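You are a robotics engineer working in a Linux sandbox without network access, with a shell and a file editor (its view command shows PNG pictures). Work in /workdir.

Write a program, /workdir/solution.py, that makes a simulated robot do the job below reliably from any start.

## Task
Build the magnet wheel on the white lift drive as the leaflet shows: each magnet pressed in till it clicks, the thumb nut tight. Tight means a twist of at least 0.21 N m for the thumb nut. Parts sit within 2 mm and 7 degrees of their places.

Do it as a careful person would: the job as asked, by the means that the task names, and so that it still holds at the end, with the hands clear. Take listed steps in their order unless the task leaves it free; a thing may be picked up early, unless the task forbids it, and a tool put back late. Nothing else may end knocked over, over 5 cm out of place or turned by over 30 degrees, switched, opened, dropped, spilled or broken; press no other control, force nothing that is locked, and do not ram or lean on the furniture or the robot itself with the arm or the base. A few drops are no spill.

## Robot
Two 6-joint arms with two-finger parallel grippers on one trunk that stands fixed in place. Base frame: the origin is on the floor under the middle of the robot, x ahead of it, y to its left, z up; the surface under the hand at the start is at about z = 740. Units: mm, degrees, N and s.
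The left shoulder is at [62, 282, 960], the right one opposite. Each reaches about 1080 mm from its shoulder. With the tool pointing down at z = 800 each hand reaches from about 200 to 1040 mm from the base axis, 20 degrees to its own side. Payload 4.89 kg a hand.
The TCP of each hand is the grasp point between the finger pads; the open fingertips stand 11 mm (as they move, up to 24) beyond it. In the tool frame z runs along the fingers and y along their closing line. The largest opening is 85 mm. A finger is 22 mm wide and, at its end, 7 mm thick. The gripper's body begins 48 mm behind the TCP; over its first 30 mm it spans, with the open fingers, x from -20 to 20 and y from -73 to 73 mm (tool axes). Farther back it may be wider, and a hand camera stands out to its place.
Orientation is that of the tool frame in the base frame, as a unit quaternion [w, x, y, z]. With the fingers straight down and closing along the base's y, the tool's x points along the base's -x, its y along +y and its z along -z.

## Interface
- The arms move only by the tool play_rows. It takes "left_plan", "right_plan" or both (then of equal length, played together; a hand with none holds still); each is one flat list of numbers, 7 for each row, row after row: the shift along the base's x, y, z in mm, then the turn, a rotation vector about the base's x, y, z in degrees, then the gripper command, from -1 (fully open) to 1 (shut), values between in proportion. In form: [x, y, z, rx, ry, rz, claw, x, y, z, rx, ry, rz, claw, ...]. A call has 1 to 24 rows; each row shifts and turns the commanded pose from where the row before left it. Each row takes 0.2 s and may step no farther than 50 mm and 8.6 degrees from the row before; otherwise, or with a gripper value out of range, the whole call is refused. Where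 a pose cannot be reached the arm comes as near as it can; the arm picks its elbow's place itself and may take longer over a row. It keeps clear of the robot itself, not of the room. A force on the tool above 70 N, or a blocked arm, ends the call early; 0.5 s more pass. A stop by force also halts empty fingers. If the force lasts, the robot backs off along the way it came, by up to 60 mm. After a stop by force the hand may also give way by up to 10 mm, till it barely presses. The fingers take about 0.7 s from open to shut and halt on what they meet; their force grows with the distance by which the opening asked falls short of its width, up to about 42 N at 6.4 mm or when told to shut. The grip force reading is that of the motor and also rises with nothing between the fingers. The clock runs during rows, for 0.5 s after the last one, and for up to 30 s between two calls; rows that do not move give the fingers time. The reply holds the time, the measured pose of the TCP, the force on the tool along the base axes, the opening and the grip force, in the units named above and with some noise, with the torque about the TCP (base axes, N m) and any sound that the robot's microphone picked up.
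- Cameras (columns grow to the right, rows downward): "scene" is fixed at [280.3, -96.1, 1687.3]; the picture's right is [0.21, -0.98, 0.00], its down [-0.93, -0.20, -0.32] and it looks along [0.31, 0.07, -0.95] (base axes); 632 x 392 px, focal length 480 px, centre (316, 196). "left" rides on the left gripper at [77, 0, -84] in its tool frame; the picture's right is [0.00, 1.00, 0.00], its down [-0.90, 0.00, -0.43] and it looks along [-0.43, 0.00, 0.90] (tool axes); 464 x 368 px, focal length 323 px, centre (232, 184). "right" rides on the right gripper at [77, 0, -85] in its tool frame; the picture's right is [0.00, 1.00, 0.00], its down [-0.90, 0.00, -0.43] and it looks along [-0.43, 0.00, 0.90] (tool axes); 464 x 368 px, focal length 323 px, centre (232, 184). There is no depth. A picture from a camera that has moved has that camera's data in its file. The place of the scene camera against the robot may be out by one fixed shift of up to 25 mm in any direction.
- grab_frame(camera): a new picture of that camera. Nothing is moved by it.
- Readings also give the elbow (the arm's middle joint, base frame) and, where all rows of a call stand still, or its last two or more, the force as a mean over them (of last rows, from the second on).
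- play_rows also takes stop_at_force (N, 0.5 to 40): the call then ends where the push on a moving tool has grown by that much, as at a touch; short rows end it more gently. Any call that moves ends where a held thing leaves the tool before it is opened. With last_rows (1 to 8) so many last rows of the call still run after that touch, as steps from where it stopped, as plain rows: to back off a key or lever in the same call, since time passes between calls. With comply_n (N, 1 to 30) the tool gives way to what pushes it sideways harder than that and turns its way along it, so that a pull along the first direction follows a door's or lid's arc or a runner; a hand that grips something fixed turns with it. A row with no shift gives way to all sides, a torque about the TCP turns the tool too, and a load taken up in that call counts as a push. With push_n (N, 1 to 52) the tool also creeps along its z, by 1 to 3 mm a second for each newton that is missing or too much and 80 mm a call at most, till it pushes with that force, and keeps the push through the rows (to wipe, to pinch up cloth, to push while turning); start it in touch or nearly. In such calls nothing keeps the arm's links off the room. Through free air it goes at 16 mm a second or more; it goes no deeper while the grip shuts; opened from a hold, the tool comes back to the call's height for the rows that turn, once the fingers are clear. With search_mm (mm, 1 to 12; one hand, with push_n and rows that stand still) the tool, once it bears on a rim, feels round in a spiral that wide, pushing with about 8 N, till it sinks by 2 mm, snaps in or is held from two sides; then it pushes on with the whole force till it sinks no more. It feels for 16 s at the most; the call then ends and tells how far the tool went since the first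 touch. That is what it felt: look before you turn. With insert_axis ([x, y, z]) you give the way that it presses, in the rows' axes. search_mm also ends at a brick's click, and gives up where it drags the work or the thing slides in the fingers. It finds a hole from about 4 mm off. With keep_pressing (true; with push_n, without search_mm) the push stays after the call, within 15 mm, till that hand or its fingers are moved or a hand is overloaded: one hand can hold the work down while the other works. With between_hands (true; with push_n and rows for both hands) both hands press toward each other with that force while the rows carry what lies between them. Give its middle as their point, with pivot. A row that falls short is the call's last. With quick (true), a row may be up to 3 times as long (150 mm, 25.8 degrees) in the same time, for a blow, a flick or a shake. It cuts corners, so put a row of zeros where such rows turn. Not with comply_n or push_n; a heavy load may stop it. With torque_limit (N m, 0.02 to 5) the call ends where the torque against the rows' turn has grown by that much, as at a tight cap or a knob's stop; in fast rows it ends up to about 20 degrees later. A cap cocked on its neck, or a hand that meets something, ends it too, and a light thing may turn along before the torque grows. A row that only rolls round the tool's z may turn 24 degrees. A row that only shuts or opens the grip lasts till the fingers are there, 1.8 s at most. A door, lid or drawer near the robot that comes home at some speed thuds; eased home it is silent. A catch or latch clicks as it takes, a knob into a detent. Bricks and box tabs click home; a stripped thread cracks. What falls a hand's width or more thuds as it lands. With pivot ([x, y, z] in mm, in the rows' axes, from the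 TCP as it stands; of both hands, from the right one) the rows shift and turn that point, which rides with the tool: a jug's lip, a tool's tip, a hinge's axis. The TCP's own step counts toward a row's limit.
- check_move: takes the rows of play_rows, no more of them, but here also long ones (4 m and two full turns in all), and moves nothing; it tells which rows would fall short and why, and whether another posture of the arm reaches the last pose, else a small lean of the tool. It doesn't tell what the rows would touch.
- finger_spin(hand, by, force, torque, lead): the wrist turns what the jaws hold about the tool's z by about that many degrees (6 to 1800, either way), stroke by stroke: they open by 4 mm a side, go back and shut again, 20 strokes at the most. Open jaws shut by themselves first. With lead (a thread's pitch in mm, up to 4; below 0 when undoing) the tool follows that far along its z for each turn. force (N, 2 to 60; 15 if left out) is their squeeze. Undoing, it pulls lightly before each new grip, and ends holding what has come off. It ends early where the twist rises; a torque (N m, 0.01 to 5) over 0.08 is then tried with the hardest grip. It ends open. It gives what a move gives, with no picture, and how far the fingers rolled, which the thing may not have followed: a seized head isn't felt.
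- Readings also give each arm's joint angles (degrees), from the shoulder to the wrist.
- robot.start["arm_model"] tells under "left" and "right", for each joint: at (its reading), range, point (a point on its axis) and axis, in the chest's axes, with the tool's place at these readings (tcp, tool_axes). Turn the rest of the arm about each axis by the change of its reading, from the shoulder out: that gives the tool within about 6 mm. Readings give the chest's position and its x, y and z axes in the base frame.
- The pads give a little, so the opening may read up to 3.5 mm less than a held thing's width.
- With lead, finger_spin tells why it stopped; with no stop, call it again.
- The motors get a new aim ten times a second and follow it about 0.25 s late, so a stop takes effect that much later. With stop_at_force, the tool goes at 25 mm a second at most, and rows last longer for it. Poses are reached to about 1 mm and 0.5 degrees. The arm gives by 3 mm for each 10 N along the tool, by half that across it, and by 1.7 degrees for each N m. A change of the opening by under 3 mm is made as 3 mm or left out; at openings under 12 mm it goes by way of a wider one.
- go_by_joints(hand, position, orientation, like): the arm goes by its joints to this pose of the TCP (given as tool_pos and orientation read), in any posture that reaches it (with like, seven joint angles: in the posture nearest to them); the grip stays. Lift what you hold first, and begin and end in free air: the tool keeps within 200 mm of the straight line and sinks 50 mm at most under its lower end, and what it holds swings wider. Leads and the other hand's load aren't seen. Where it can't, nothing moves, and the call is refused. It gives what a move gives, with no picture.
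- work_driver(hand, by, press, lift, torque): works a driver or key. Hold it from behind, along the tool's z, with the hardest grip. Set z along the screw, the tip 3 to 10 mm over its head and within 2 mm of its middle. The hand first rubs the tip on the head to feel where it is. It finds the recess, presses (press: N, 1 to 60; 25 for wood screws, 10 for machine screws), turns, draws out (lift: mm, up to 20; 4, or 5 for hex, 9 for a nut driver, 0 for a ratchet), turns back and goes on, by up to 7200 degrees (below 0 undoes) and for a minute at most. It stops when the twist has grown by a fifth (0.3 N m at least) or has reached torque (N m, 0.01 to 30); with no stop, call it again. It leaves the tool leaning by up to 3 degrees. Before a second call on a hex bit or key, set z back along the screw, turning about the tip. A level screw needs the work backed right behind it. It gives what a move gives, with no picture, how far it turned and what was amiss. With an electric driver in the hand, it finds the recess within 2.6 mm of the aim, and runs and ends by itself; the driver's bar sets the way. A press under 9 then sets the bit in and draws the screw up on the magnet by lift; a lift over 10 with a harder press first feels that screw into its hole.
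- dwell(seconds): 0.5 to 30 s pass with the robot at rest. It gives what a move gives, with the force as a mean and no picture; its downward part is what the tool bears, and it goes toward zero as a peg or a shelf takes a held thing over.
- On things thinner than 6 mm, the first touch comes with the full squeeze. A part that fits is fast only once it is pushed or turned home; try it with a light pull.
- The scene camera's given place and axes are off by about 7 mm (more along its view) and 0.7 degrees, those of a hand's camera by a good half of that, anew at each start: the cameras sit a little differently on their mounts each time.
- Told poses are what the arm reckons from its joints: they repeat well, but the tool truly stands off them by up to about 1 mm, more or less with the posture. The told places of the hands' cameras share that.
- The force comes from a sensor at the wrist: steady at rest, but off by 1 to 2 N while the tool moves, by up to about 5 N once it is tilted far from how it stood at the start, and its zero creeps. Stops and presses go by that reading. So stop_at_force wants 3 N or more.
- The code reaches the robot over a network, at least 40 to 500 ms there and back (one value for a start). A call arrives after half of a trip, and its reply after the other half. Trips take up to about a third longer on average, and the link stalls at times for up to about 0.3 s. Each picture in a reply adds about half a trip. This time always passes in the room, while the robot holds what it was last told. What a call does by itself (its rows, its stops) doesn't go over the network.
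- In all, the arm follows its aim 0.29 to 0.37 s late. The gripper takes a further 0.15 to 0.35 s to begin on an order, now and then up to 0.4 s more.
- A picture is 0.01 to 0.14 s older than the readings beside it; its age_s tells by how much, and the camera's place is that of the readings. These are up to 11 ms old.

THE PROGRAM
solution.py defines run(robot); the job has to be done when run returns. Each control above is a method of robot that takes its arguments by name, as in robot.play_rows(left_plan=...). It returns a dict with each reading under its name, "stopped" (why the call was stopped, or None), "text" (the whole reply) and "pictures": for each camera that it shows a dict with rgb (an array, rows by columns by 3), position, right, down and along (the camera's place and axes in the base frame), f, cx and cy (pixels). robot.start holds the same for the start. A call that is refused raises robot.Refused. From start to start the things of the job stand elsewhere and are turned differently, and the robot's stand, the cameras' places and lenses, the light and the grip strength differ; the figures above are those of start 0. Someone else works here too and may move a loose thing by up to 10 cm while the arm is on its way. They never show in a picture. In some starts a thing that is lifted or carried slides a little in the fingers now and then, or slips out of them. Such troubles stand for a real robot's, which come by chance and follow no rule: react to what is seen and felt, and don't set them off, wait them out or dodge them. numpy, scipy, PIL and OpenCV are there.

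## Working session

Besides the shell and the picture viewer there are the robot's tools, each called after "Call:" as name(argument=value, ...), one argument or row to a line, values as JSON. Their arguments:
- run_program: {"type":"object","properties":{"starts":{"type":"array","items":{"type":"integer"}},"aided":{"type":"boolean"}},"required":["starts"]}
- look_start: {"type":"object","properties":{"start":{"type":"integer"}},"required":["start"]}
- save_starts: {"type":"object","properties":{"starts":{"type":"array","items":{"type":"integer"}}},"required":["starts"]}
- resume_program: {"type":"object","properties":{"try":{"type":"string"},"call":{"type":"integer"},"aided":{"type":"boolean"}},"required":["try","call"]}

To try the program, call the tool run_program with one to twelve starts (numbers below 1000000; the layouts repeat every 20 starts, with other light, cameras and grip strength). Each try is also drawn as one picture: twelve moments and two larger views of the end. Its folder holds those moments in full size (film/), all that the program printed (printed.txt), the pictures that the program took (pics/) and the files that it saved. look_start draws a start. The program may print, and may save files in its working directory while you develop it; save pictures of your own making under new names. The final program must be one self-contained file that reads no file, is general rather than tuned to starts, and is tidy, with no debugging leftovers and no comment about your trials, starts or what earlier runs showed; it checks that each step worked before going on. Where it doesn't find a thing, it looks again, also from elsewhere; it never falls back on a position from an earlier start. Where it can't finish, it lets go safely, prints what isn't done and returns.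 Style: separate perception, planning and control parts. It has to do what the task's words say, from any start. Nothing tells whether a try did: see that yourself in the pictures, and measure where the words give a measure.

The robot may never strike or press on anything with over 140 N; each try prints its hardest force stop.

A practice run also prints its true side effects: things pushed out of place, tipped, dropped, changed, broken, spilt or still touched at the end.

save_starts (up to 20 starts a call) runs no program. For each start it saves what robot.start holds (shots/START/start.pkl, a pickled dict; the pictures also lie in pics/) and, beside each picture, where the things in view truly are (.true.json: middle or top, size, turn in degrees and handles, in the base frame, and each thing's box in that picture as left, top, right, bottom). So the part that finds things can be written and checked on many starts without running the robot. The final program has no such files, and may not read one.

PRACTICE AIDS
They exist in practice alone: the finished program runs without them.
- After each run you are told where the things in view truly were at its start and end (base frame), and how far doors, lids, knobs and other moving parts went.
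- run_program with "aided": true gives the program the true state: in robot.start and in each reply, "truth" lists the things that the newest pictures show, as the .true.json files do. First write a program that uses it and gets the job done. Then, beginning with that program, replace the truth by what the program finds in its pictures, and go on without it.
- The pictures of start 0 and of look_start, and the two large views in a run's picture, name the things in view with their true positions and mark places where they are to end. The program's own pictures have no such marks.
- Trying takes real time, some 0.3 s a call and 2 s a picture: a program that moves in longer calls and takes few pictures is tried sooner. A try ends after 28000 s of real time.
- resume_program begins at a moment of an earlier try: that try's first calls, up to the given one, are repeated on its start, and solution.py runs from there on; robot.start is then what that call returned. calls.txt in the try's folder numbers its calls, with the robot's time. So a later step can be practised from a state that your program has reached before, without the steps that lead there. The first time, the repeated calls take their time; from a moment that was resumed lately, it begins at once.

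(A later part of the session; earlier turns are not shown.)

Call:
run_program(
  starts=[1004,2011,3025,4037,5049,6052,7066,8073,9080,10095],
)

```text
start 1004: the program ran to its end; ended at 916 s after 308 calls; force stops 0; side effects: none; picture: runs/031_start1004/film.png
truly, at the start (base frame, mm): lift drive middle [657.0, 76.0, 772.0], turned -101.0 degrees; wheel hub middle [704.0, -103.0, 751.0], turned -76.0 degrees; wheel arm middle [593.0, 362.0, 750.0], turned -86.0 degrees; wheel arm middle [593.0, 258.0, 750.0], turned 84.0 degrees; wheel arm middle [655.0, 362.0, 750.0], turned -96.0 degrees; wheel arm middle [655.0, 258.0, 750.0], turned 95.0 degrees; wheel arm middle [717.0, 362.0, 750.0], turned -82.0 degrees; wheel arm middle [717.0, 258.0, 750.0], turned 88.0 degrees; clamp disc middle [704.0, -179.0, 749.0], turned -90.0 degrees; pot magnet middle [590.0, -123.0, 751.0], turned 90.0 degrees; pot magnet middle [590.0, -173.0, 751.0], turned 90.0 degrees; pot magnet middle [590.0, -223.0, 751.0], turned 90.0 degrees; pot magnet middle [636.0, -123.0, 751.0], turned 90.0 degrees; pot magnet middle [636.0, -173.0, 751.0], turned 90.0 degrees; pot magnet middle [636.0, -223.0, 751.0], turned 90.0 degrees; thumb nut middle [704.0, -247.0, 751.0], turned 90.0 degrees
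truly, at the end (base frame, mm): lift drive middle [657.0, 76.0, 772.0], turned -101.0 degrees; wheel hub middle [663.0, 75.0, 778.0], turned -103.0 degrees; wheel arm middle [698.0, 42.0, 780.0], turned -43.0 degrees; wheel arm middle [653.0, 29.0, 780.0], turned -102.0 degrees; wheel arm middle [629.0, 108.0, 780.0], turned 136.0 degrees; wheel arm middle [674.0, 122.0, 780.0], turned 77.0 degrees; wheel arm middle [617.0, 61.0, 780.0], turned -164.0 degrees; wheel arm middle [708.0, 89.0, 780.0], turned 18.0 degrees; clamp disc middle [664.0, 75.0, 791.0], turned -90.0 degrees; pot magnet middle [648.0, 8.0, 787.0], turned -12.0 degrees; pot magnet middle [614.0, 123.0, 787.0], turned -134.0 degrees; pot magnet middle [597.0, 56.0, 787.0], turned -73.0 degrees; pot magnet middle [713.0, 28.0, 787.0], turned 48.0 degrees; pot magnet middle [679.0, 142.0, 787.0], turned 167.0 degrees; pot magnet middle [728.0, 95.0, 787.0], turned 108.0 degrees; thumb nut middle [663.0, 75.0, 803.0], turned 63.0 degrees
Setback: the wheel arm slipped out of the fingers.
The magnet wheel is built and its nut is tight.

start 2011: the program ran to its end; ended at 978 s after 342 calls; force stops 0; side effects: none; picture: runs/031_start2011/film.png
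truly, at the start (base frame, mm): lift drive middle [589.0, 45.0, 772.0], turned -89.0 degrees; wheel hub middle [660.0, -150.0, 751.0], turned -74.0 degrees; wheel arm middle [543.0, 312.0, 750.0], turned -86.0 degrees; wheel arm middle [543.0, 208.0, 750.0], turned 84.0 degrees; wheel arm middle [605.0, 312.0, 750.0], turned -96.0 degrees; wheel arm middle [605.0, 208.0, 750.0], turned 95.0 degrees; wheel arm middle [667.0, 312.0, 750.0], turned -82.0 degrees; wheel arm middle [667.0, 208.0, 750.0], turned 88.0 degrees; clamp disc middle [663.0, -226.0, 749.0], turned -88.0 degrees; pot magnet middle [547.0, -174.0, 751.0], turned 92.0 degrees; pot magnet middle [548.0, -224.0, 751.0], turned 92.0 degrees; pot magnet middle [550.0, -274.0, 751.0], turned 92.0 degrees; pot magnet middle [593.0, -172.0, 751.0], turned 92.0 degrees; pot magnet middle [594.0, -222.0, 751.0], turned 92.0 degrees; pot magnet middle [596.0, -272.0, 751.0], turned 92.0 degrees; thumb nut middle [665.0, -294.0, 751.0], turned 92.0 degrees
truly, at the end (base frame, mm): lift drive middle [588.0, 46.0, 772.0], turned -89.0 degrees; wheel hub middle [594.0, 46.0, 778.0], turned -89.0 degrees; wheel arm middle [553.0, 22.0, 780.0], turned -150.0 degrees; wheel arm middle [594.0, -1.0, 780.0], turned -90.0 degrees; wheel arm middle [553.0, 69.0, 780.0], turned 150.0 degrees; wheel arm middle [635.0, 23.0, 780.0], turned -30.0 degrees; wheel arm middle [593.0, 93.0, 780.0], turned 90.0 degrees; wheel arm middle [635.0, 69.0, 780.0], turned 29.0 degrees; clamp disc middle [594.0, 46.0, 791.0], turned -88.0 degrees; pot magnet middle [535.0, 11.0, 787.0], turned 133.0 degrees; pot magnet middle [593.0, 114.0, 787.0], turned -178.0 degrees; pot magnet middle [653.0, 12.0, 787.0], turned 62.0 degrees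; pot magnet middle [594.0, -22.0, 787.0], turned 2.0 degrees; pot magnet middle [653.0, 79.0, 787.0], turned 122.0 degrees; pot magnet middle [535.0, 79.0, 787.0], turned -118.0 degrees; thumb nut middle [594.0, 46.0, 803.0], turned 66.0 degrees
Setback: the wheel arm slipped out of the fingers.
Setback: the wheel arm slipped out of the fingers.
The magnet wheel is built and its nut is tight.

start 3025: the program ran to its end; ended at 747 s after 272 calls; force stops 0; side effects: none; picture: runs/031_start3025/film.png
truly, at the start (base frame, mm): lift drive middle [576.0, 12.0, 772.0], turned -93.0 degrees; wheel hub middle [655.0, -155.0, 751.0], turned -76.0 degrees; wheel arm middle [549.0, 312.0, 750.0], turned -86.0 degrees; wheel arm middle [549.0, 208.0, 750.0], turned 84.0 degrees; wheel arm middle [611.0, 312.0, 750.0], turned -96.0 degrees; wheel arm middle [611.0, 208.0, 750.0], turned 95.0 degrees; wheel arm middle [673.0, 313.0, 750.0], turned -82.0 degrees; wheel arm middle [673.0, 209.0, 750.0], turned 88.0 degrees; clamp disc middle [655.0, -231.0, 749.0], turned -90.0 degrees; pot magnet middle [541.0, -175.0, 751.0], turned 90.0 degrees; pot magnet middle [541.0, -225.0, 751.0], turned 90.0 degrees; pot magnet middle [541.0, -275.0, 751.0], turned 90.0 degrees; pot magnet middle [587.0, -175.0, 751.0], turned 90.0 degrees; pot magnet middle [587.0, -225.0, 751.0], turned 90.0 degrees; pot magnet middle [587.0, -275.0, 751.0], turned 90.0 degrees; thumb nut middle [655.0, -299.0, 751.0], turned 90.0 degrees
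truly, at the end (base frame, mm): lift drive middle [574.0, 12.0, 772.0], turned -94.0 degrees; wheel hub middle [580.0, 12.0, 778.0], turned -94.0 degrees; wheel arm middle [542.0, 38.0, 780.0], turned 146.0 degrees; wheel arm middle [577.0, -36.0, 780.0], turned -94.0 degrees; wheel arm middle [584.0, 60.0, 780.0], turned 86.0 degrees; wheel arm middle [620.0, -15.0, 780.0], turned -33.0 degrees; wheel arm middle [538.0, -9.0, 780.0], turned -153.0 degrees; wheel arm middle [623.0, 33.0, 780.0], turned 27.0 degrees; clamp disc middle [580.0, 12.0, 791.0], turned -91.0 degrees; pot magnet middle [519.0, -19.0, 787.0], turned 117.0 degrees; pot magnet middle [585.0, 81.0, 787.0], turned 176.0 degrees; pot magnet middle [524.0, 49.0, 787.0], turned -123.0 degrees; pot magnet middle [642.0, 43.0, 787.0], turned 117.0 degrees; pot magnet middle [576.0, -57.0, 787.0], turned -4.0 degrees; pot magnet middle [638.0, -26.0, 787.0], turned 56.0 degrees; thumb nut middle [580.0, 12.0, 803.0], turned 75.0 degrees
Looking again: the wheel arm isn't where it was.
The magnet wheel is built and its nut is tight.

start 4037: the program ran to its end; ended at 746 s after 253 calls; force stops 0; side effects: none; picture: runs/031_start4037/film.png
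truly, at the start (base frame, mm): lift drive middle [597.0, 19.0, 772.0], turned -97.0 degrees; wheel hub middle [662.0, -155.0, 751.0], turned -73.0 degrees; wheel arm middle [543.0, 312.0, 750.0], turned -86.0 degrees; wheel arm middle [543.0, 208.0, 750.0], turned 84.0 degrees; wheel arm middle [605.0, 312.0, 750.0], turned -96.0 degrees; wheel arm middle [605.0, 208.0, 750.0], turned 95.0 degrees; wheel arm middle [667.0, 312.0, 750.0], turned -82.0 degrees; wheel arm middle [667.0, 208.0, 750.0], turned 88.0 degrees; clamp disc middle [666.0, -231.0, 749.0], turned -87.0 degrees; pot magnet middle [549.0, -182.0, 751.0], turned 93.0 degrees; pot magnet middle [552.0, -232.0, 751.0], turned 93.0 degrees; pot magnet middle [555.0, -282.0, 751.0], turned 93.0 degrees; pot magnet middle [595.0, -179.0, 751.0], turned 93.0 degrees; pot magnet middle [598.0, -229.0, 751.0], turned 93.0 degrees; pot magnet middle [601.0, -279.0, 751.0], turned 93.0 degrees; thumb nut middle [671.0, -299.0, 751.0], turned 93.0 degrees
truly, at the end (base frame, mm): lift drive middle [597.0, 19.0, 772.0], turned -97.0 degrees; wheel hub middle [603.0, 18.0, 778.0], turned -95.0 degrees; wheel arm middle [606.0, 66.0, 780.0], turned 86.0 degrees; wheel arm middle [598.0, -29.0, 780.0], turned -96.0 degrees; wheel arm middle [561.0, -2.0, 780.0], turned -153.0 degrees; wheel arm middle [641.0, -9.0, 780.0], turned -36.0 degrees; wheel arm middle [563.0, 45.0, 780.0], turned 146.0 degrees; wheel arm middle [646.0, 39.0, 780.0], turned 25.0 degrees; clamp disc middle [603.0, 18.0, 791.0], turned -86.0 degrees; pot magnet middle [546.0, 56.0, 787.0], turned -117.0 degrees; pot magnet middle [608.0, 87.0, 787.0], turned 179.0 degrees; pot magnet middle [542.0, -12.0, 787.0], turned 120.0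 degrees; pot magnet middle [665.0, 48.0, 787.0], turned 120.0 degrees; pot magnet middle [658.0, -21.0, 787.0], turned 59.0 degrees; pot magnet middle [596.0, -50.0, 787.0], turned -2.0 degrees; thumb nut middle [603.0, 18.0, 803.0], turned 66.0 degrees
The magnet wheel is built and its nut is tight.

start 5049: the program ran to its end; ended at 684 s after 251 calls; force stops 0; side effects: none; picture: runs/031_start5049/film.png
truly, at the start (base frame, mm): lift drive middle [573.0, 25.0, 772.0], turned -12.0 degrees; wheel hub middle [646.0, -156.0, 751.0], turned -65.0 degrees; wheel arm middle [543.0, 312.0, 750.0], turned -86.0 degrees; wheel arm middle [543.0, 208.0, 750.0], turned 84.0 degrees; wheel arm middle [605.0, 312.0, 750.0], turned -96.0 degrees; wheel arm middle [605.0, 208.0, 750.0], turned 95.0 degrees; wheel arm middle [667.0, 312.0, 750.0], turned -82.0 degrees; wheel arm middle [667.0, 208.0, 750.0], turned 88.0 degrees; clamp disc middle [660.0, -230.0, 749.0], turned -79.0 degrees; pot magnet middle [538.0, -197.0, 751.0], turned 101.0 degrees; pot magnet middle [547.0, -246.0, 751.0], turned 101.0 degrees; pot magnet middle [557.0, -295.0, 751.0], turned 101.0 degrees; pot magnet middle [583.0, -188.0, 751.0], turned 101.0 degrees; pot magnet middle [592.0, -237.0, 751.0], turned 101.0 degrees; pot magnet middle [602.0, -287.0, 751.0], turned 101.0 degrees; thumb nut middle [673.0, -297.0, 751.0], turned 101.0 degrees
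truly, at the end (base frame, mm): lift drive middle [572.0, 25.0, 772.0], turned -12.0 degrees; wheel hub middle [574.0, 31.0, 778.0], turned -72.0 degrees; wheel arm middle [588.0, -14.0, 780.0], turned -72.0 degrees; wheel arm middle [605.0, 66.0, 780.0], turned 48.0 degrees; wheel arm middle [527.0, 41.0, 780.0], turned 167.0 degrees; wheel arm middle [559.0, 76.0, 780.0], turned 108.0 degrees; wheel arm middle [620.0, 20.0, 780.0], turned -13.0 degrees; wheel arm middle [542.0, -4.0, 780.0], turned -133.0 degrees; clamp disc middle [574.0, 31.0, 791.0], turned -78.0 degrees; pot magnet middle [527.0, -20.0, 787.0], turned -32.0 degrees; pot magnet middle [595.0, -34.0, 787.0], turned 28.0 degrees; pot magnet middle [553.0, 96.0, 787.0], turned -150.0 degrees; pot magnet middle [619.0, 81.0, 787.0], turned 149.0 degrees; pot magnet middle [507.0, 46.0, 787.0], turned -91.0 degrees; pot magnet middle [641.0, 16.0, 787.0], turned 88.0 degrees; thumb nut middle [574.0, 31.0, 803.0], turned 63.0 degrees
The magnet wheel is built and its nut is tight.

start 6052: the program ran to its end; ended at 750 s after 280 calls; force stops 0; side effects: none; picture: runs/031_start6052/film.png
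truly, at the start (base frame, mm): lift drive middle [606.0, 80.0, 772.0], turned 91.0 degrees; wheel hub middle [708.0, -109.0, 751.0], turned -74.0 degrees; wheel arm middle [593.0, 362.0, 750.0], turned -86.0 degrees; wheel arm middle [593.0, 258.0, 750.0], turned 84.0 degrees; wheel arm middle [655.0, 362.0, 750.0], turned -96.0 degrees; wheel arm middle [655.0, 258.0, 750.0], turned 95.0 degrees; wheel arm middle [717.0, 362.0, 750.0], turned -82.0 degrees; wheel arm middle [717.0, 258.0, 750.0], turned 88.0 degrees; clamp disc middle [711.0, -185.0, 749.0], turned -88.0 degrees; pot magnet middle [595.0, -133.0, 751.0], turned 92.0 degrees; pot magnet middle [596.0, -183.0, 751.0], turned 92.0 degrees; pot magnet middle [598.0, -233.0, 751.0], turned 92.0 degrees; pot magnet middle [641.0, -132.0, 751.0], turned 92.0 degrees; pot magnet middle [642.0, -182.0, 751.0], turned 92.0 degrees; pot magnet middle [644.0, -232.0, 751.0], turned 92.0 degrees; thumb nut middle [713.0, -253.0, 751.0], turned 92.0 degrees
truly, at the end (base frame, mm): lift drive middle [605.0, 80.0, 772.0], turned 91.0 degrees; wheel hub middle [599.0, 80.0, 778.0], turned -92.0 degrees; wheel arm middle [559.0, 105.0, 780.0], turned 148.0 degrees; wheel arm middle [601.0, 127.0, 780.0], turned 89.0 degrees; wheel arm middle [642.0, 101.0, 780.0], turned 27.0 degrees; wheel arm middle [558.0, 58.0, 780.0], turned -152.0 degrees; wheel arm middle [638.0, 54.0, 780.0], turned -32.0 degrees; wheel arm middle [597.0, 32.0, 780.0], turned -93.0 degrees; clamp disc middle [600.0, 80.0, 791.0], turned -88.0 degrees; pot magnet middle [601.0, 148.0, 787.0], turned -179.0 degrees; pot magnet middle [541.0, 116.0, 787.0], turned -120.0 degrees; pot magnet middle [596.0, 11.0, 787.0], turned 0.0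 degrees; pot magnet middle [656.0, 43.0, 787.0], turned 60.0 degrees; pot magnet middle [539.0, 48.0, 787.0], turned 121.0 degrees; pot magnet middle [660.0, 111.0, 787.0], turned 119.0 degrees; thumb nut middle [599.0, 80.0, 803.0], turned 62.0 degrees
The magnet wheel is built and its nut is tight.

start 7066: the program ran to its end; ended at 744 s after 259 calls; force stops 0; side effects: none; picture: runs/031_start7066/film.png
truly, at the start (base frame, mm): lift drive middle [640.0, 47.0, 772.0], turned -91.0 degrees; wheel hub middle [642.0, -161.0, 751.0], turned -66.0 degrees; wheel arm middle [543.0, 312.0, 750.0], turned -86.0 degrees; wheel arm middle [543.0, 208.0, 750.0], turned 84.0 degrees; wheel arm middle [605.0, 312.0, 750.0], turned -96.0 degrees; wheel arm middle [605.0, 208.0, 750.0], turned 95.0 degrees; wheel arm middle [667.0, 312.0, 750.0], turned -82.0 degrees; wheel arm middle [667.0, 208.0, 750.0], turned 88.0 degrees; clamp disc middle [656.0, -236.0, 749.0], turned -80.0 degrees; pot magnet middle [534.0, -201.0, 751.0], turned 100.0 degrees; pot magnet middle [542.0, -250.0, 751.0], turned 100.0 degrees; pot magnet middle [551.0, -299.0, 751.0], turned 100.0 degrees; pot magnet middle [579.0, -193.0, 751.0], turned 100.0 degrees; pot magnet middle [588.0, -242.0, 751.0], turned 100.0 degrees; pot magnet middle [596.0, -291.0, 751.0], turned 100.0 degrees; thumb nut middle [668.0, -303.0, 751.0], turned 100.0 degrees
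truly, at the end (base frame, mm): lift drive middle [640.0, 46.0, 772.0], turned -91.0 degrees; wheel hub middle [646.0, 46.0, 778.0], turned -89.0 degrees; wheel arm middle [605.0, 21.0, 780.0], turned -149.0 degrees; wheel arm middle [646.0, -1.0, 780.0], turned -91.0 degrees; wheel arm middle [605.0, 69.0, 780.0], turned 151.0 degrees; wheel arm middle [646.0, 93.0, 780.0], turned 90.0 degrees; wheel arm middle [687.0, 23.0, 780.0], turned -31.0 degrees; wheel arm middle [687.0, 70.0, 780.0], turned 30.0 degrees; clamp disc middle [646.0, 47.0, 791.0], turned -80.0 degrees; pot magnet middle [587.0, 11.0, 787.0], turned 130.0 degrees; pot magnet middle [646.0, -22.0, 787.0], turned 10.0 degrees; pot magnet middle [587.0, 79.0, 787.0], turned -108.0 degrees; pot magnet middle [646.0, 115.0, 787.0], turned -169.0 degrees; pot magnet middle [705.0, 80.0, 787.0], turned 130.0 degrees; pot magnet middle [705.0, 12.0, 787.0], turned 69.0 degrees; thumb nut middle [646.0, 46.0, 803.0], turned 73.0 degrees
The magnet wheel is built and its nut is tight.

start 8073: the program ran to its end; ended at 812 s after 277 calls; force stops 0; side effects: none; picture: runs/031_start8073/film.png
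truly, at the start (base frame, mm): lift drive middle [727.0, 74.0, 772.0], turned -82.0 degrees; wheel hub middle [755.0, -105.0, 751.0], turned -76.0 degrees; wheel arm middle [643.0, 362.0, 750.0], turned -86.0 degrees; wheel arm middle [643.0, 258.0, 750.0], turned 84.0 degrees; wheel arm middle [705.0, 362.0, 750.0], turned -96.0 degrees; wheel arm middle [705.0, 258.0, 750.0], turned 95.0 degrees; wheel arm middle [767.0, 362.0, 750.0], turned -82.0 degrees; wheel arm middle [767.0, 258.0, 750.0], turned 88.0 degrees; clamp disc middle [755.0, -181.0, 749.0], turned -90.0 degrees; pot magnet middle [641.0, -125.0, 751.0], turned 90.0 degrees; pot magnet middle [641.0, -175.0, 751.0], turned 90.0 degrees; pot magnet middle [641.0, -225.0, 751.0], turned 90.0 degrees; pot magnet middle [687.0, -125.0, 751.0], turned 90.0 degrees; pot magnet middle [687.0, -175.0, 751.0], turned 90.0 degrees; pot magnet middle [687.0, -225.0, 751.0], turned 90.0 degrees; thumb nut middle [755.0, -249.0, 751.0], turned 90.0 degrees
truly, at the end (base frame, mm): lift drive middle [727.0, 74.0, 772.0], turned -82.0 degrees; wheel hub middle [733.0, 75.0, 778.0], turned -82.0 degrees; wheel arm middle [726.0, 122.0, 780.0], turned 99.0 degrees; wheel arm middle [770.0, 104.0, 780.0], turned 38.0 degrees; wheel arm middle [777.0, 58.0, 780.0], turned -22.0 degrees; wheel arm middle [740.0, 28.0, 780.0], turned -81.0 degrees; wheel arm middle [695.0, 46.0, 780.0], turned -142.0 degrees; wheel arm middle [689.0, 92.0, 780.0], turned 159.0 degrees; clamp disc middle [733.0, 76.0, 791.0], turned -90.0 degrees; pot magnet middle [744.0, 8.0, 787.0], turned 9.0 degrees; pot magnet middle [787.0, 117.0, 787.0], turned 127.0 degrees; pot magnet middle [797.0, 50.0, 787.0], turned 68.0 degrees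; pot magnet middle [679.0, 33.0, 787.0], turned -52.0 degrees; pot magnet middle [670.0, 100.0, 787.0], turned -111.0 degrees; pot magnet middle [723.0, 142.0, 787.0], turned -172.0 degrees; thumb nut middle [733.0, 75.0, 803.0], turned 68.0 degrees
The magnet wheel is built and its nut is tight.

start 9080: the program ran to its end; ended at 671 s after 265 calls; force stops 0; side effects: none; picture: runs/031_start9080/film.png
truly, at the start (base frame, mm): lift drive middle [576.0, 21.0, 772.0], turned 98.0 degrees; wheel hub middle [664.0, -174.0, 751.0], turned -83.0 degrees; wheel arm middle [543.0, 312.0, 750.0], turned -86.0 degrees; wheel arm middle [543.0, 208.0, 750.0], turned 84.0 degrees; wheel arm middle [605.0, 312.0, 750.0], turned -96.0 degrees; wheel arm middle [605.0, 208.0, 750.0], turned 95.0 degrees; wheel arm middle [667.0, 312.0, 750.0], turned -82.0 degrees; wheel arm middle [667.0, 208.0, 750.0], turned 88.0 degrees; clamp disc middle [655.0, -250.0, 749.0], turned -97.0 degrees; pot magnet middle [548.0, -180.0, 751.0], turned 83.0 degrees; pot magnet middle [542.0, -230.0, 751.0], turned 83.0 degrees; pot magnet middle [536.0, -279.0, 751.0], turned 83.0 degrees; pot magnet middle [594.0, -186.0, 751.0], turned 83.0 degrees; pot magnet middle [588.0, -235.0, 751.0], turned 83.0 degrees; pot magnet middle [582.0, -285.0, 751.0], turned 83.0 degrees; thumb nut middle [646.0, -317.0, 751.0], turned 83.0 degrees
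truly, at the end (base frame, mm): lift drive middle [576.0, 21.0, 772.0], turned 97.0 degrees; wheel hub middle [570.0, 20.0, 778.0], turned -83.0 degrees; wheel arm middle [607.0, 48.0, 780.0], turned 37.0 degrees; wheel arm middle [564.0, 67.0, 780.0], turned 97.0 degrees; wheel arm middle [614.0, 2.0, 780.0], turned -22.0 degrees; wheel arm middle [533.0, -9.0, 780.0], turned -142.0 degrees; wheel arm middle [576.0, -26.0, 780.0], turned -81.0 degrees; wheel arm middle [526.0, 39.0, 780.0], turned 157.0 degrees; clamp disc middle [570.0, 21.0, 791.0], turned -98.0 degrees; pot magnet middle [624.0, 61.0, 787.0], turned 120.0 degrees; pot magnet middle [516.0, -22.0, 787.0], turned 120.0 degrees; pot magnet middle [633.0, -6.0, 787.0], turned 61.0 degrees; pot magnet middle [507.0, 47.0, 787.0], turned -119.0 degrees; pot magnet middle [580.0, -47.0, 787.0], turned 2.0 degrees; pot magnet middle [561.0, 88.0, 787.0], turned 180.0 degrees; thumb nut middle [570.0, 20.0, 803.0], turned 63.0 degrees
The magnet wheel is built and its nut is tight.

start 10095: the program ran to its end; ended at 708 s after 267 calls; force stops 0; side effects: none; picture: runs/031_start10095/film.png
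truly, at the start (base frame, mm): lift drive middle [607.0, 19.0, 772.0], turned 73.0 degrees; wheel hub middle [708.0, -176.0, 751.0], turned -79.0 degrees; wheel arm middle [593.0, 312.0, 750.0], turned -86.0 degrees; wheel arm middle [593.0, 208.0, 750.0], turned 84.0 degrees; wheel arm middle [655.0, 312.0, 750.0], turned -96.0 degrees; wheel arm middle [655.0, 208.0, 750.0], turned 95.0 degrees; wheel arm middle [717.0, 312.0, 750.0], turned -82.0 degrees; wheel arm middle [717.0, 208.0, 750.0], turned 88.0 degrees; clamp disc middle [704.0, -252.0, 749.0], turned -93.0 degrees; pot magnet middle [593.0, -191.0, 751.0], turned 87.0 degrees; pot magnet middle [591.0, -241.0, 751.0], turned 87.0 degrees; pot magnet middle [588.0, -291.0, 751.0], turned 87.0 degrees; pot magnet middle [639.0, -193.0, 751.0], turned 87.0 degrees; pot magnet middle [636.0, -243.0, 751.0], turned 87.0 degrees; pot magnet middle [634.0, -293.0, 751.0], turned 87.0 degrees; thumb nut middle [701.0, -320.0, 751.0], turned 87.0 degrees
truly, at the end (base frame, mm): lift drive middle [607.0, 19.0, 772.0], turned 73.0 degrees; wheel hub middle [601.0, 20.0, 778.0], turned -106.0 degrees; wheel arm middle [646.0, 32.0, 780.0], turned 15.0 degrees; wheel arm middle [588.0, -25.0, 780.0], turned -106.0 degrees; wheel arm middle [634.0, -13.0, 780.0], turned -45.0 degrees; wheel arm middle [614.0, 66.0, 780.0], turned 73.0 degrees; wheel arm middle [569.0, 55.0, 780.0], turned 132.0 degrees; wheel arm middle [555.0, 10.0, 780.0], turned -167.0 degrees; clamp disc middle [602.0, 20.0, 791.0], turned -93.0 degrees; pot magnet middle [649.0, -28.0, 787.0], turned 42.0 degrees; pot magnet middle [620.0, 86.0, 787.0], turned 161.0 degrees; pot magnet middle [666.0, 38.0, 787.0], turned 102.0 degrees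; pot magnet middle [555.0, 71.0, 787.0], turned -140.0 degrees; pot magnet middle [535.0, 5.0, 787.0], turned -80.0 degrees; pot magnet middle [582.0, -46.0, 787.0], turned -19.0 degrees; thumb nut middle [601.0, 21.0, 803.0], turned 71.0 degrees
The magnet wheel is built and its nut is tight.
```

```bash
cd /workdir; md5sum solution.py runs/031_start2011/solution.py runs/029_start200/solution.py runs/028_start104/solution.py; cat runs/028_*/printed.txt runs/029_*/printed.txt runs/031_*/printed.txt | sort | uniq -c; grep -l 'slipped out' runs/028_*/printed.txt runs/029_*/printed.txt runs/031_*/printed.txt
```

```text
69b9b95c4ff353626325833f585df739  solution.py
69b9b95c4ff353626325833f585df739  runs/031_start2011/solution.py
69b9b95c4ff353626325833f585df739  runs/029_start200/solution.py
69b9b95c4ff353626325833f585df739  runs/028_start104/solution.py
      1 Looking again: the thumb nut isn't where it was.
      2 Looking again: the wheel arm isn't where it was.
      1 Setback: the fingers missed the wheel arm.
      1 Setback: the thumb nut slid in the fingers.
      5 Setback: the wheel arm slipped out of the fingers.
     30 The magnet wheel is built and its nut is tight.
runs/029_start263/printed.txt
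runs/029_start330/printed.txt
runs/031_start1004/printed.txt
runs/031_start2011/printed.txt
```

View /workdir/runs/031_start2011/film.png

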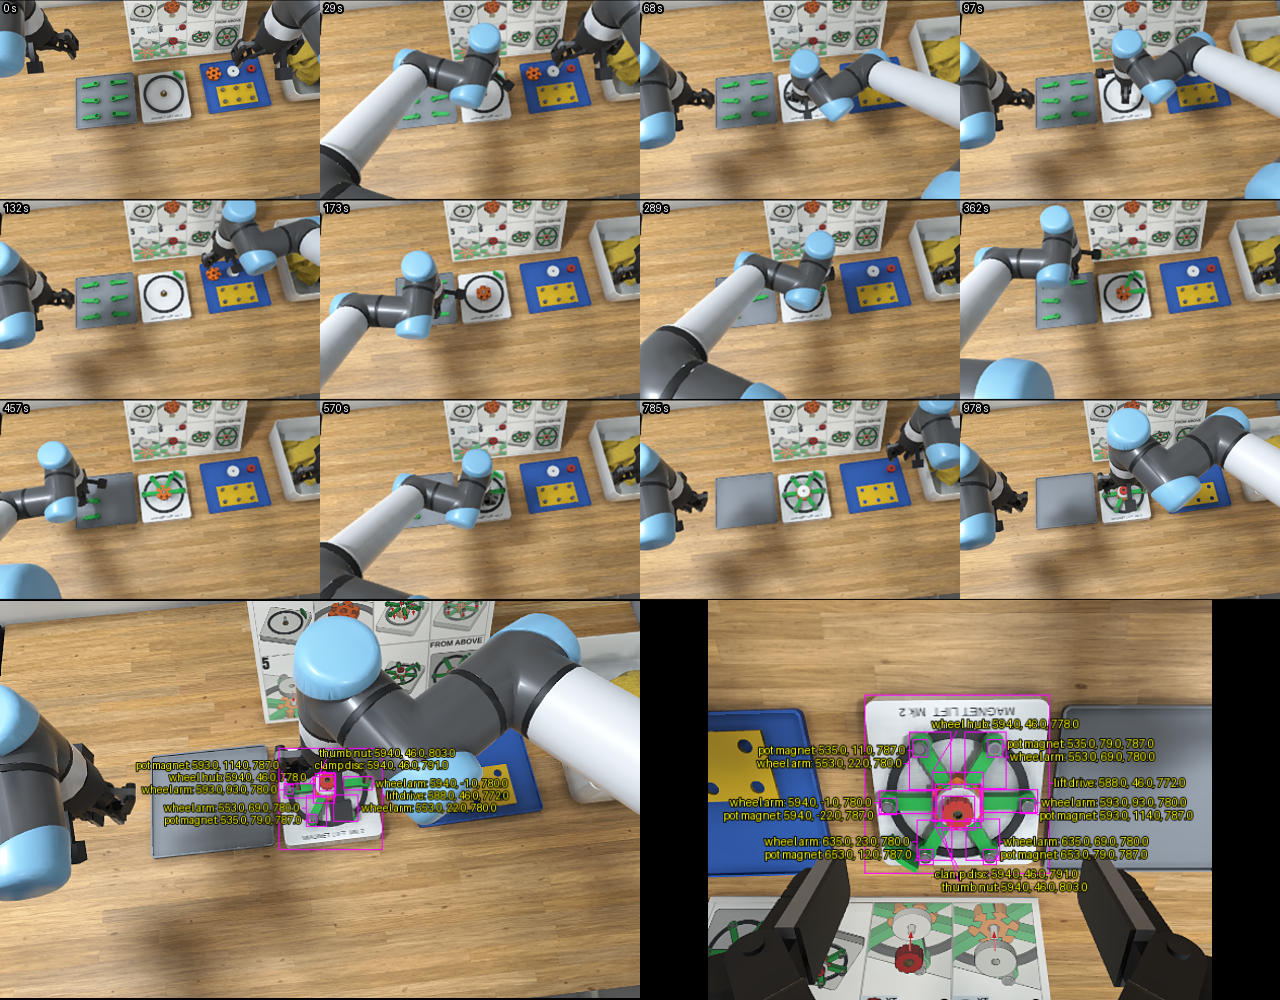

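```bash
cd /workdir; python - <<'E'
import glob,cv2,numpy as np
ims=[]
for d in sorted(glob.glob('runs/028_*')+glob.glob('runs/029_*')+glob.glob('runs/031_*')):
    f=sorted(glob.glob(d+'/pics/*.png'))[-1]
    im=cv2.resize(cv2.imread(f)[104:264,152:312],None,fx=1.7,fy=1.7,interpolation=cv2.INTER_CUBIC)
    cv2.putText(im,d.split('start')[1],(3,16),0,.55,(255,0,255),2); ims.append(im)
cv2.imwrite('w/m1.png',np.vstack([np.hstack(ims[i:i+6]) for i in range(0,30,6)])); print(len(ims))
E
```

```text
30
```

View /workdir/w/m1.png

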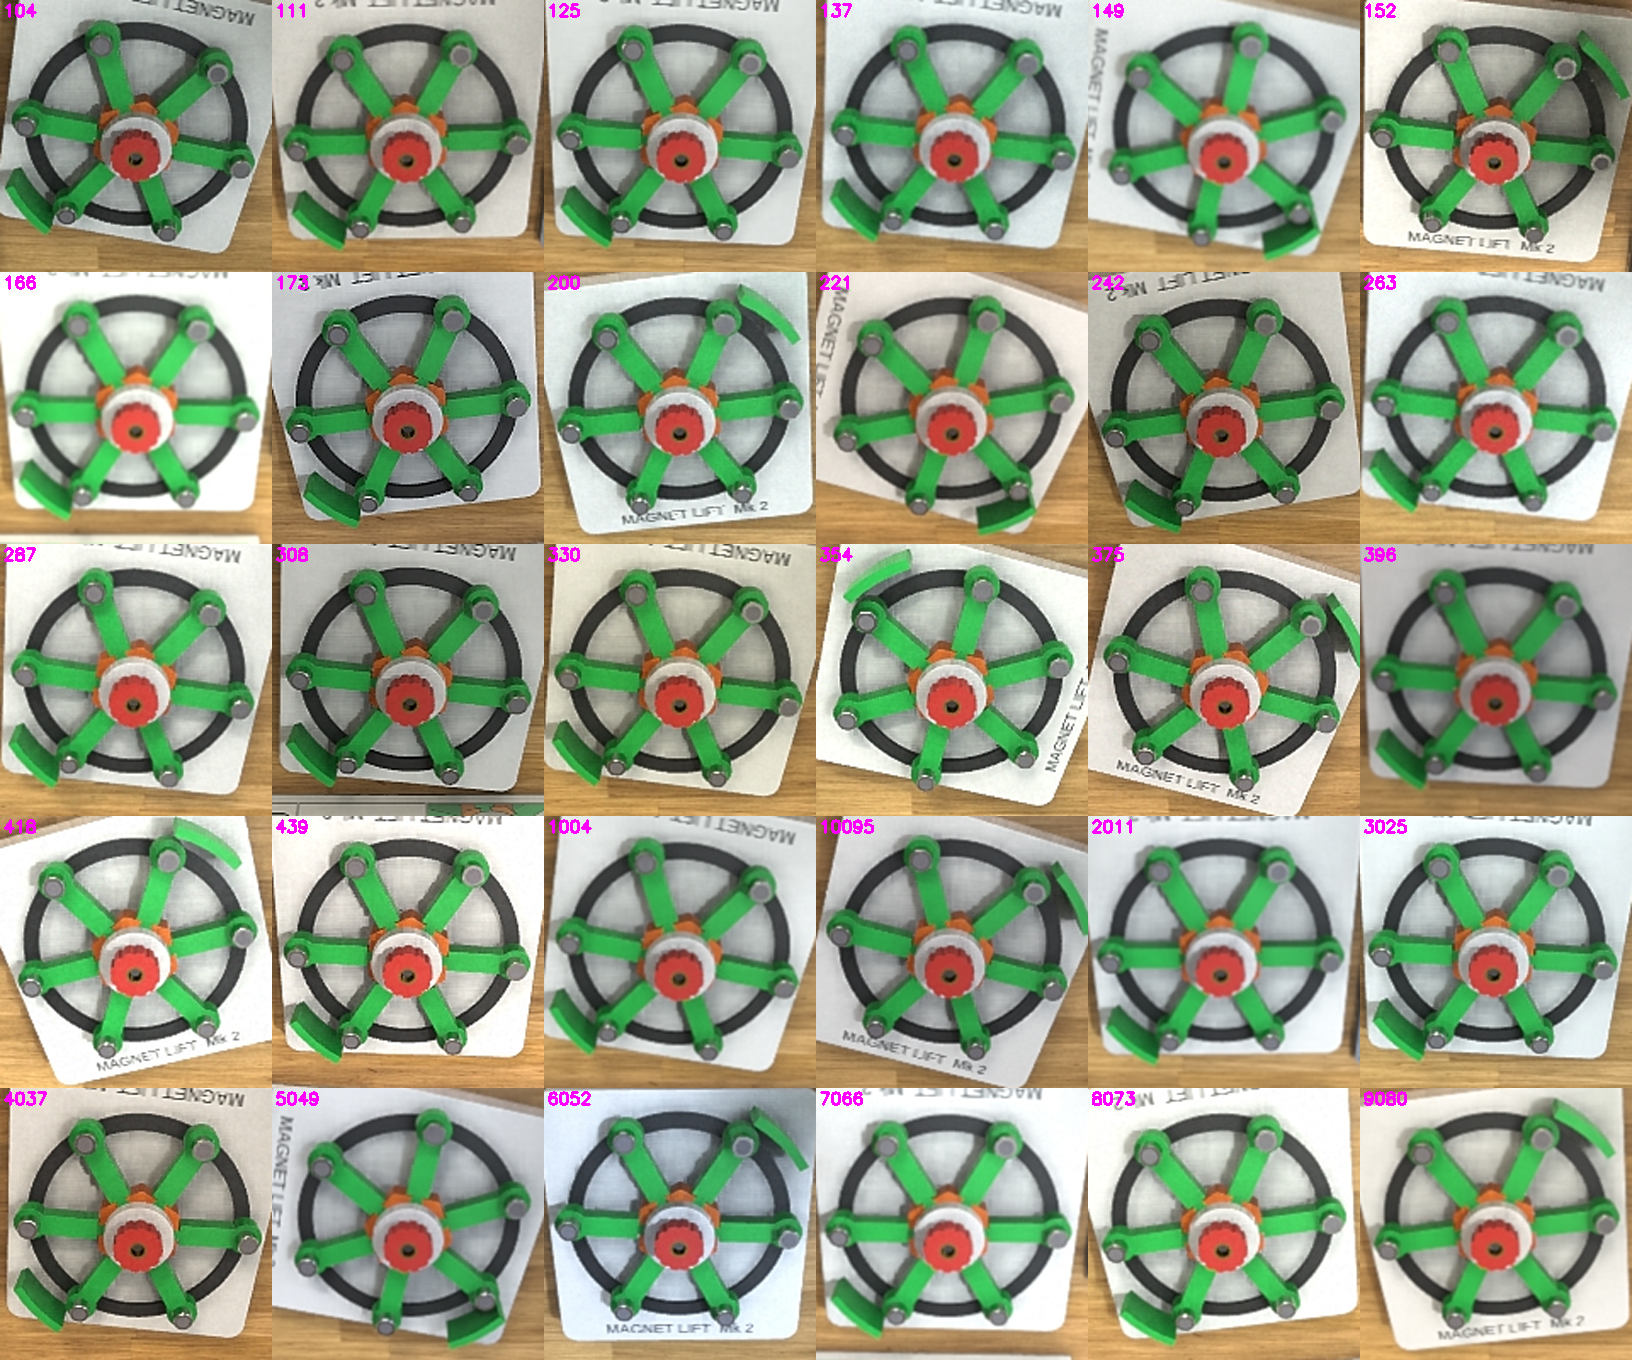

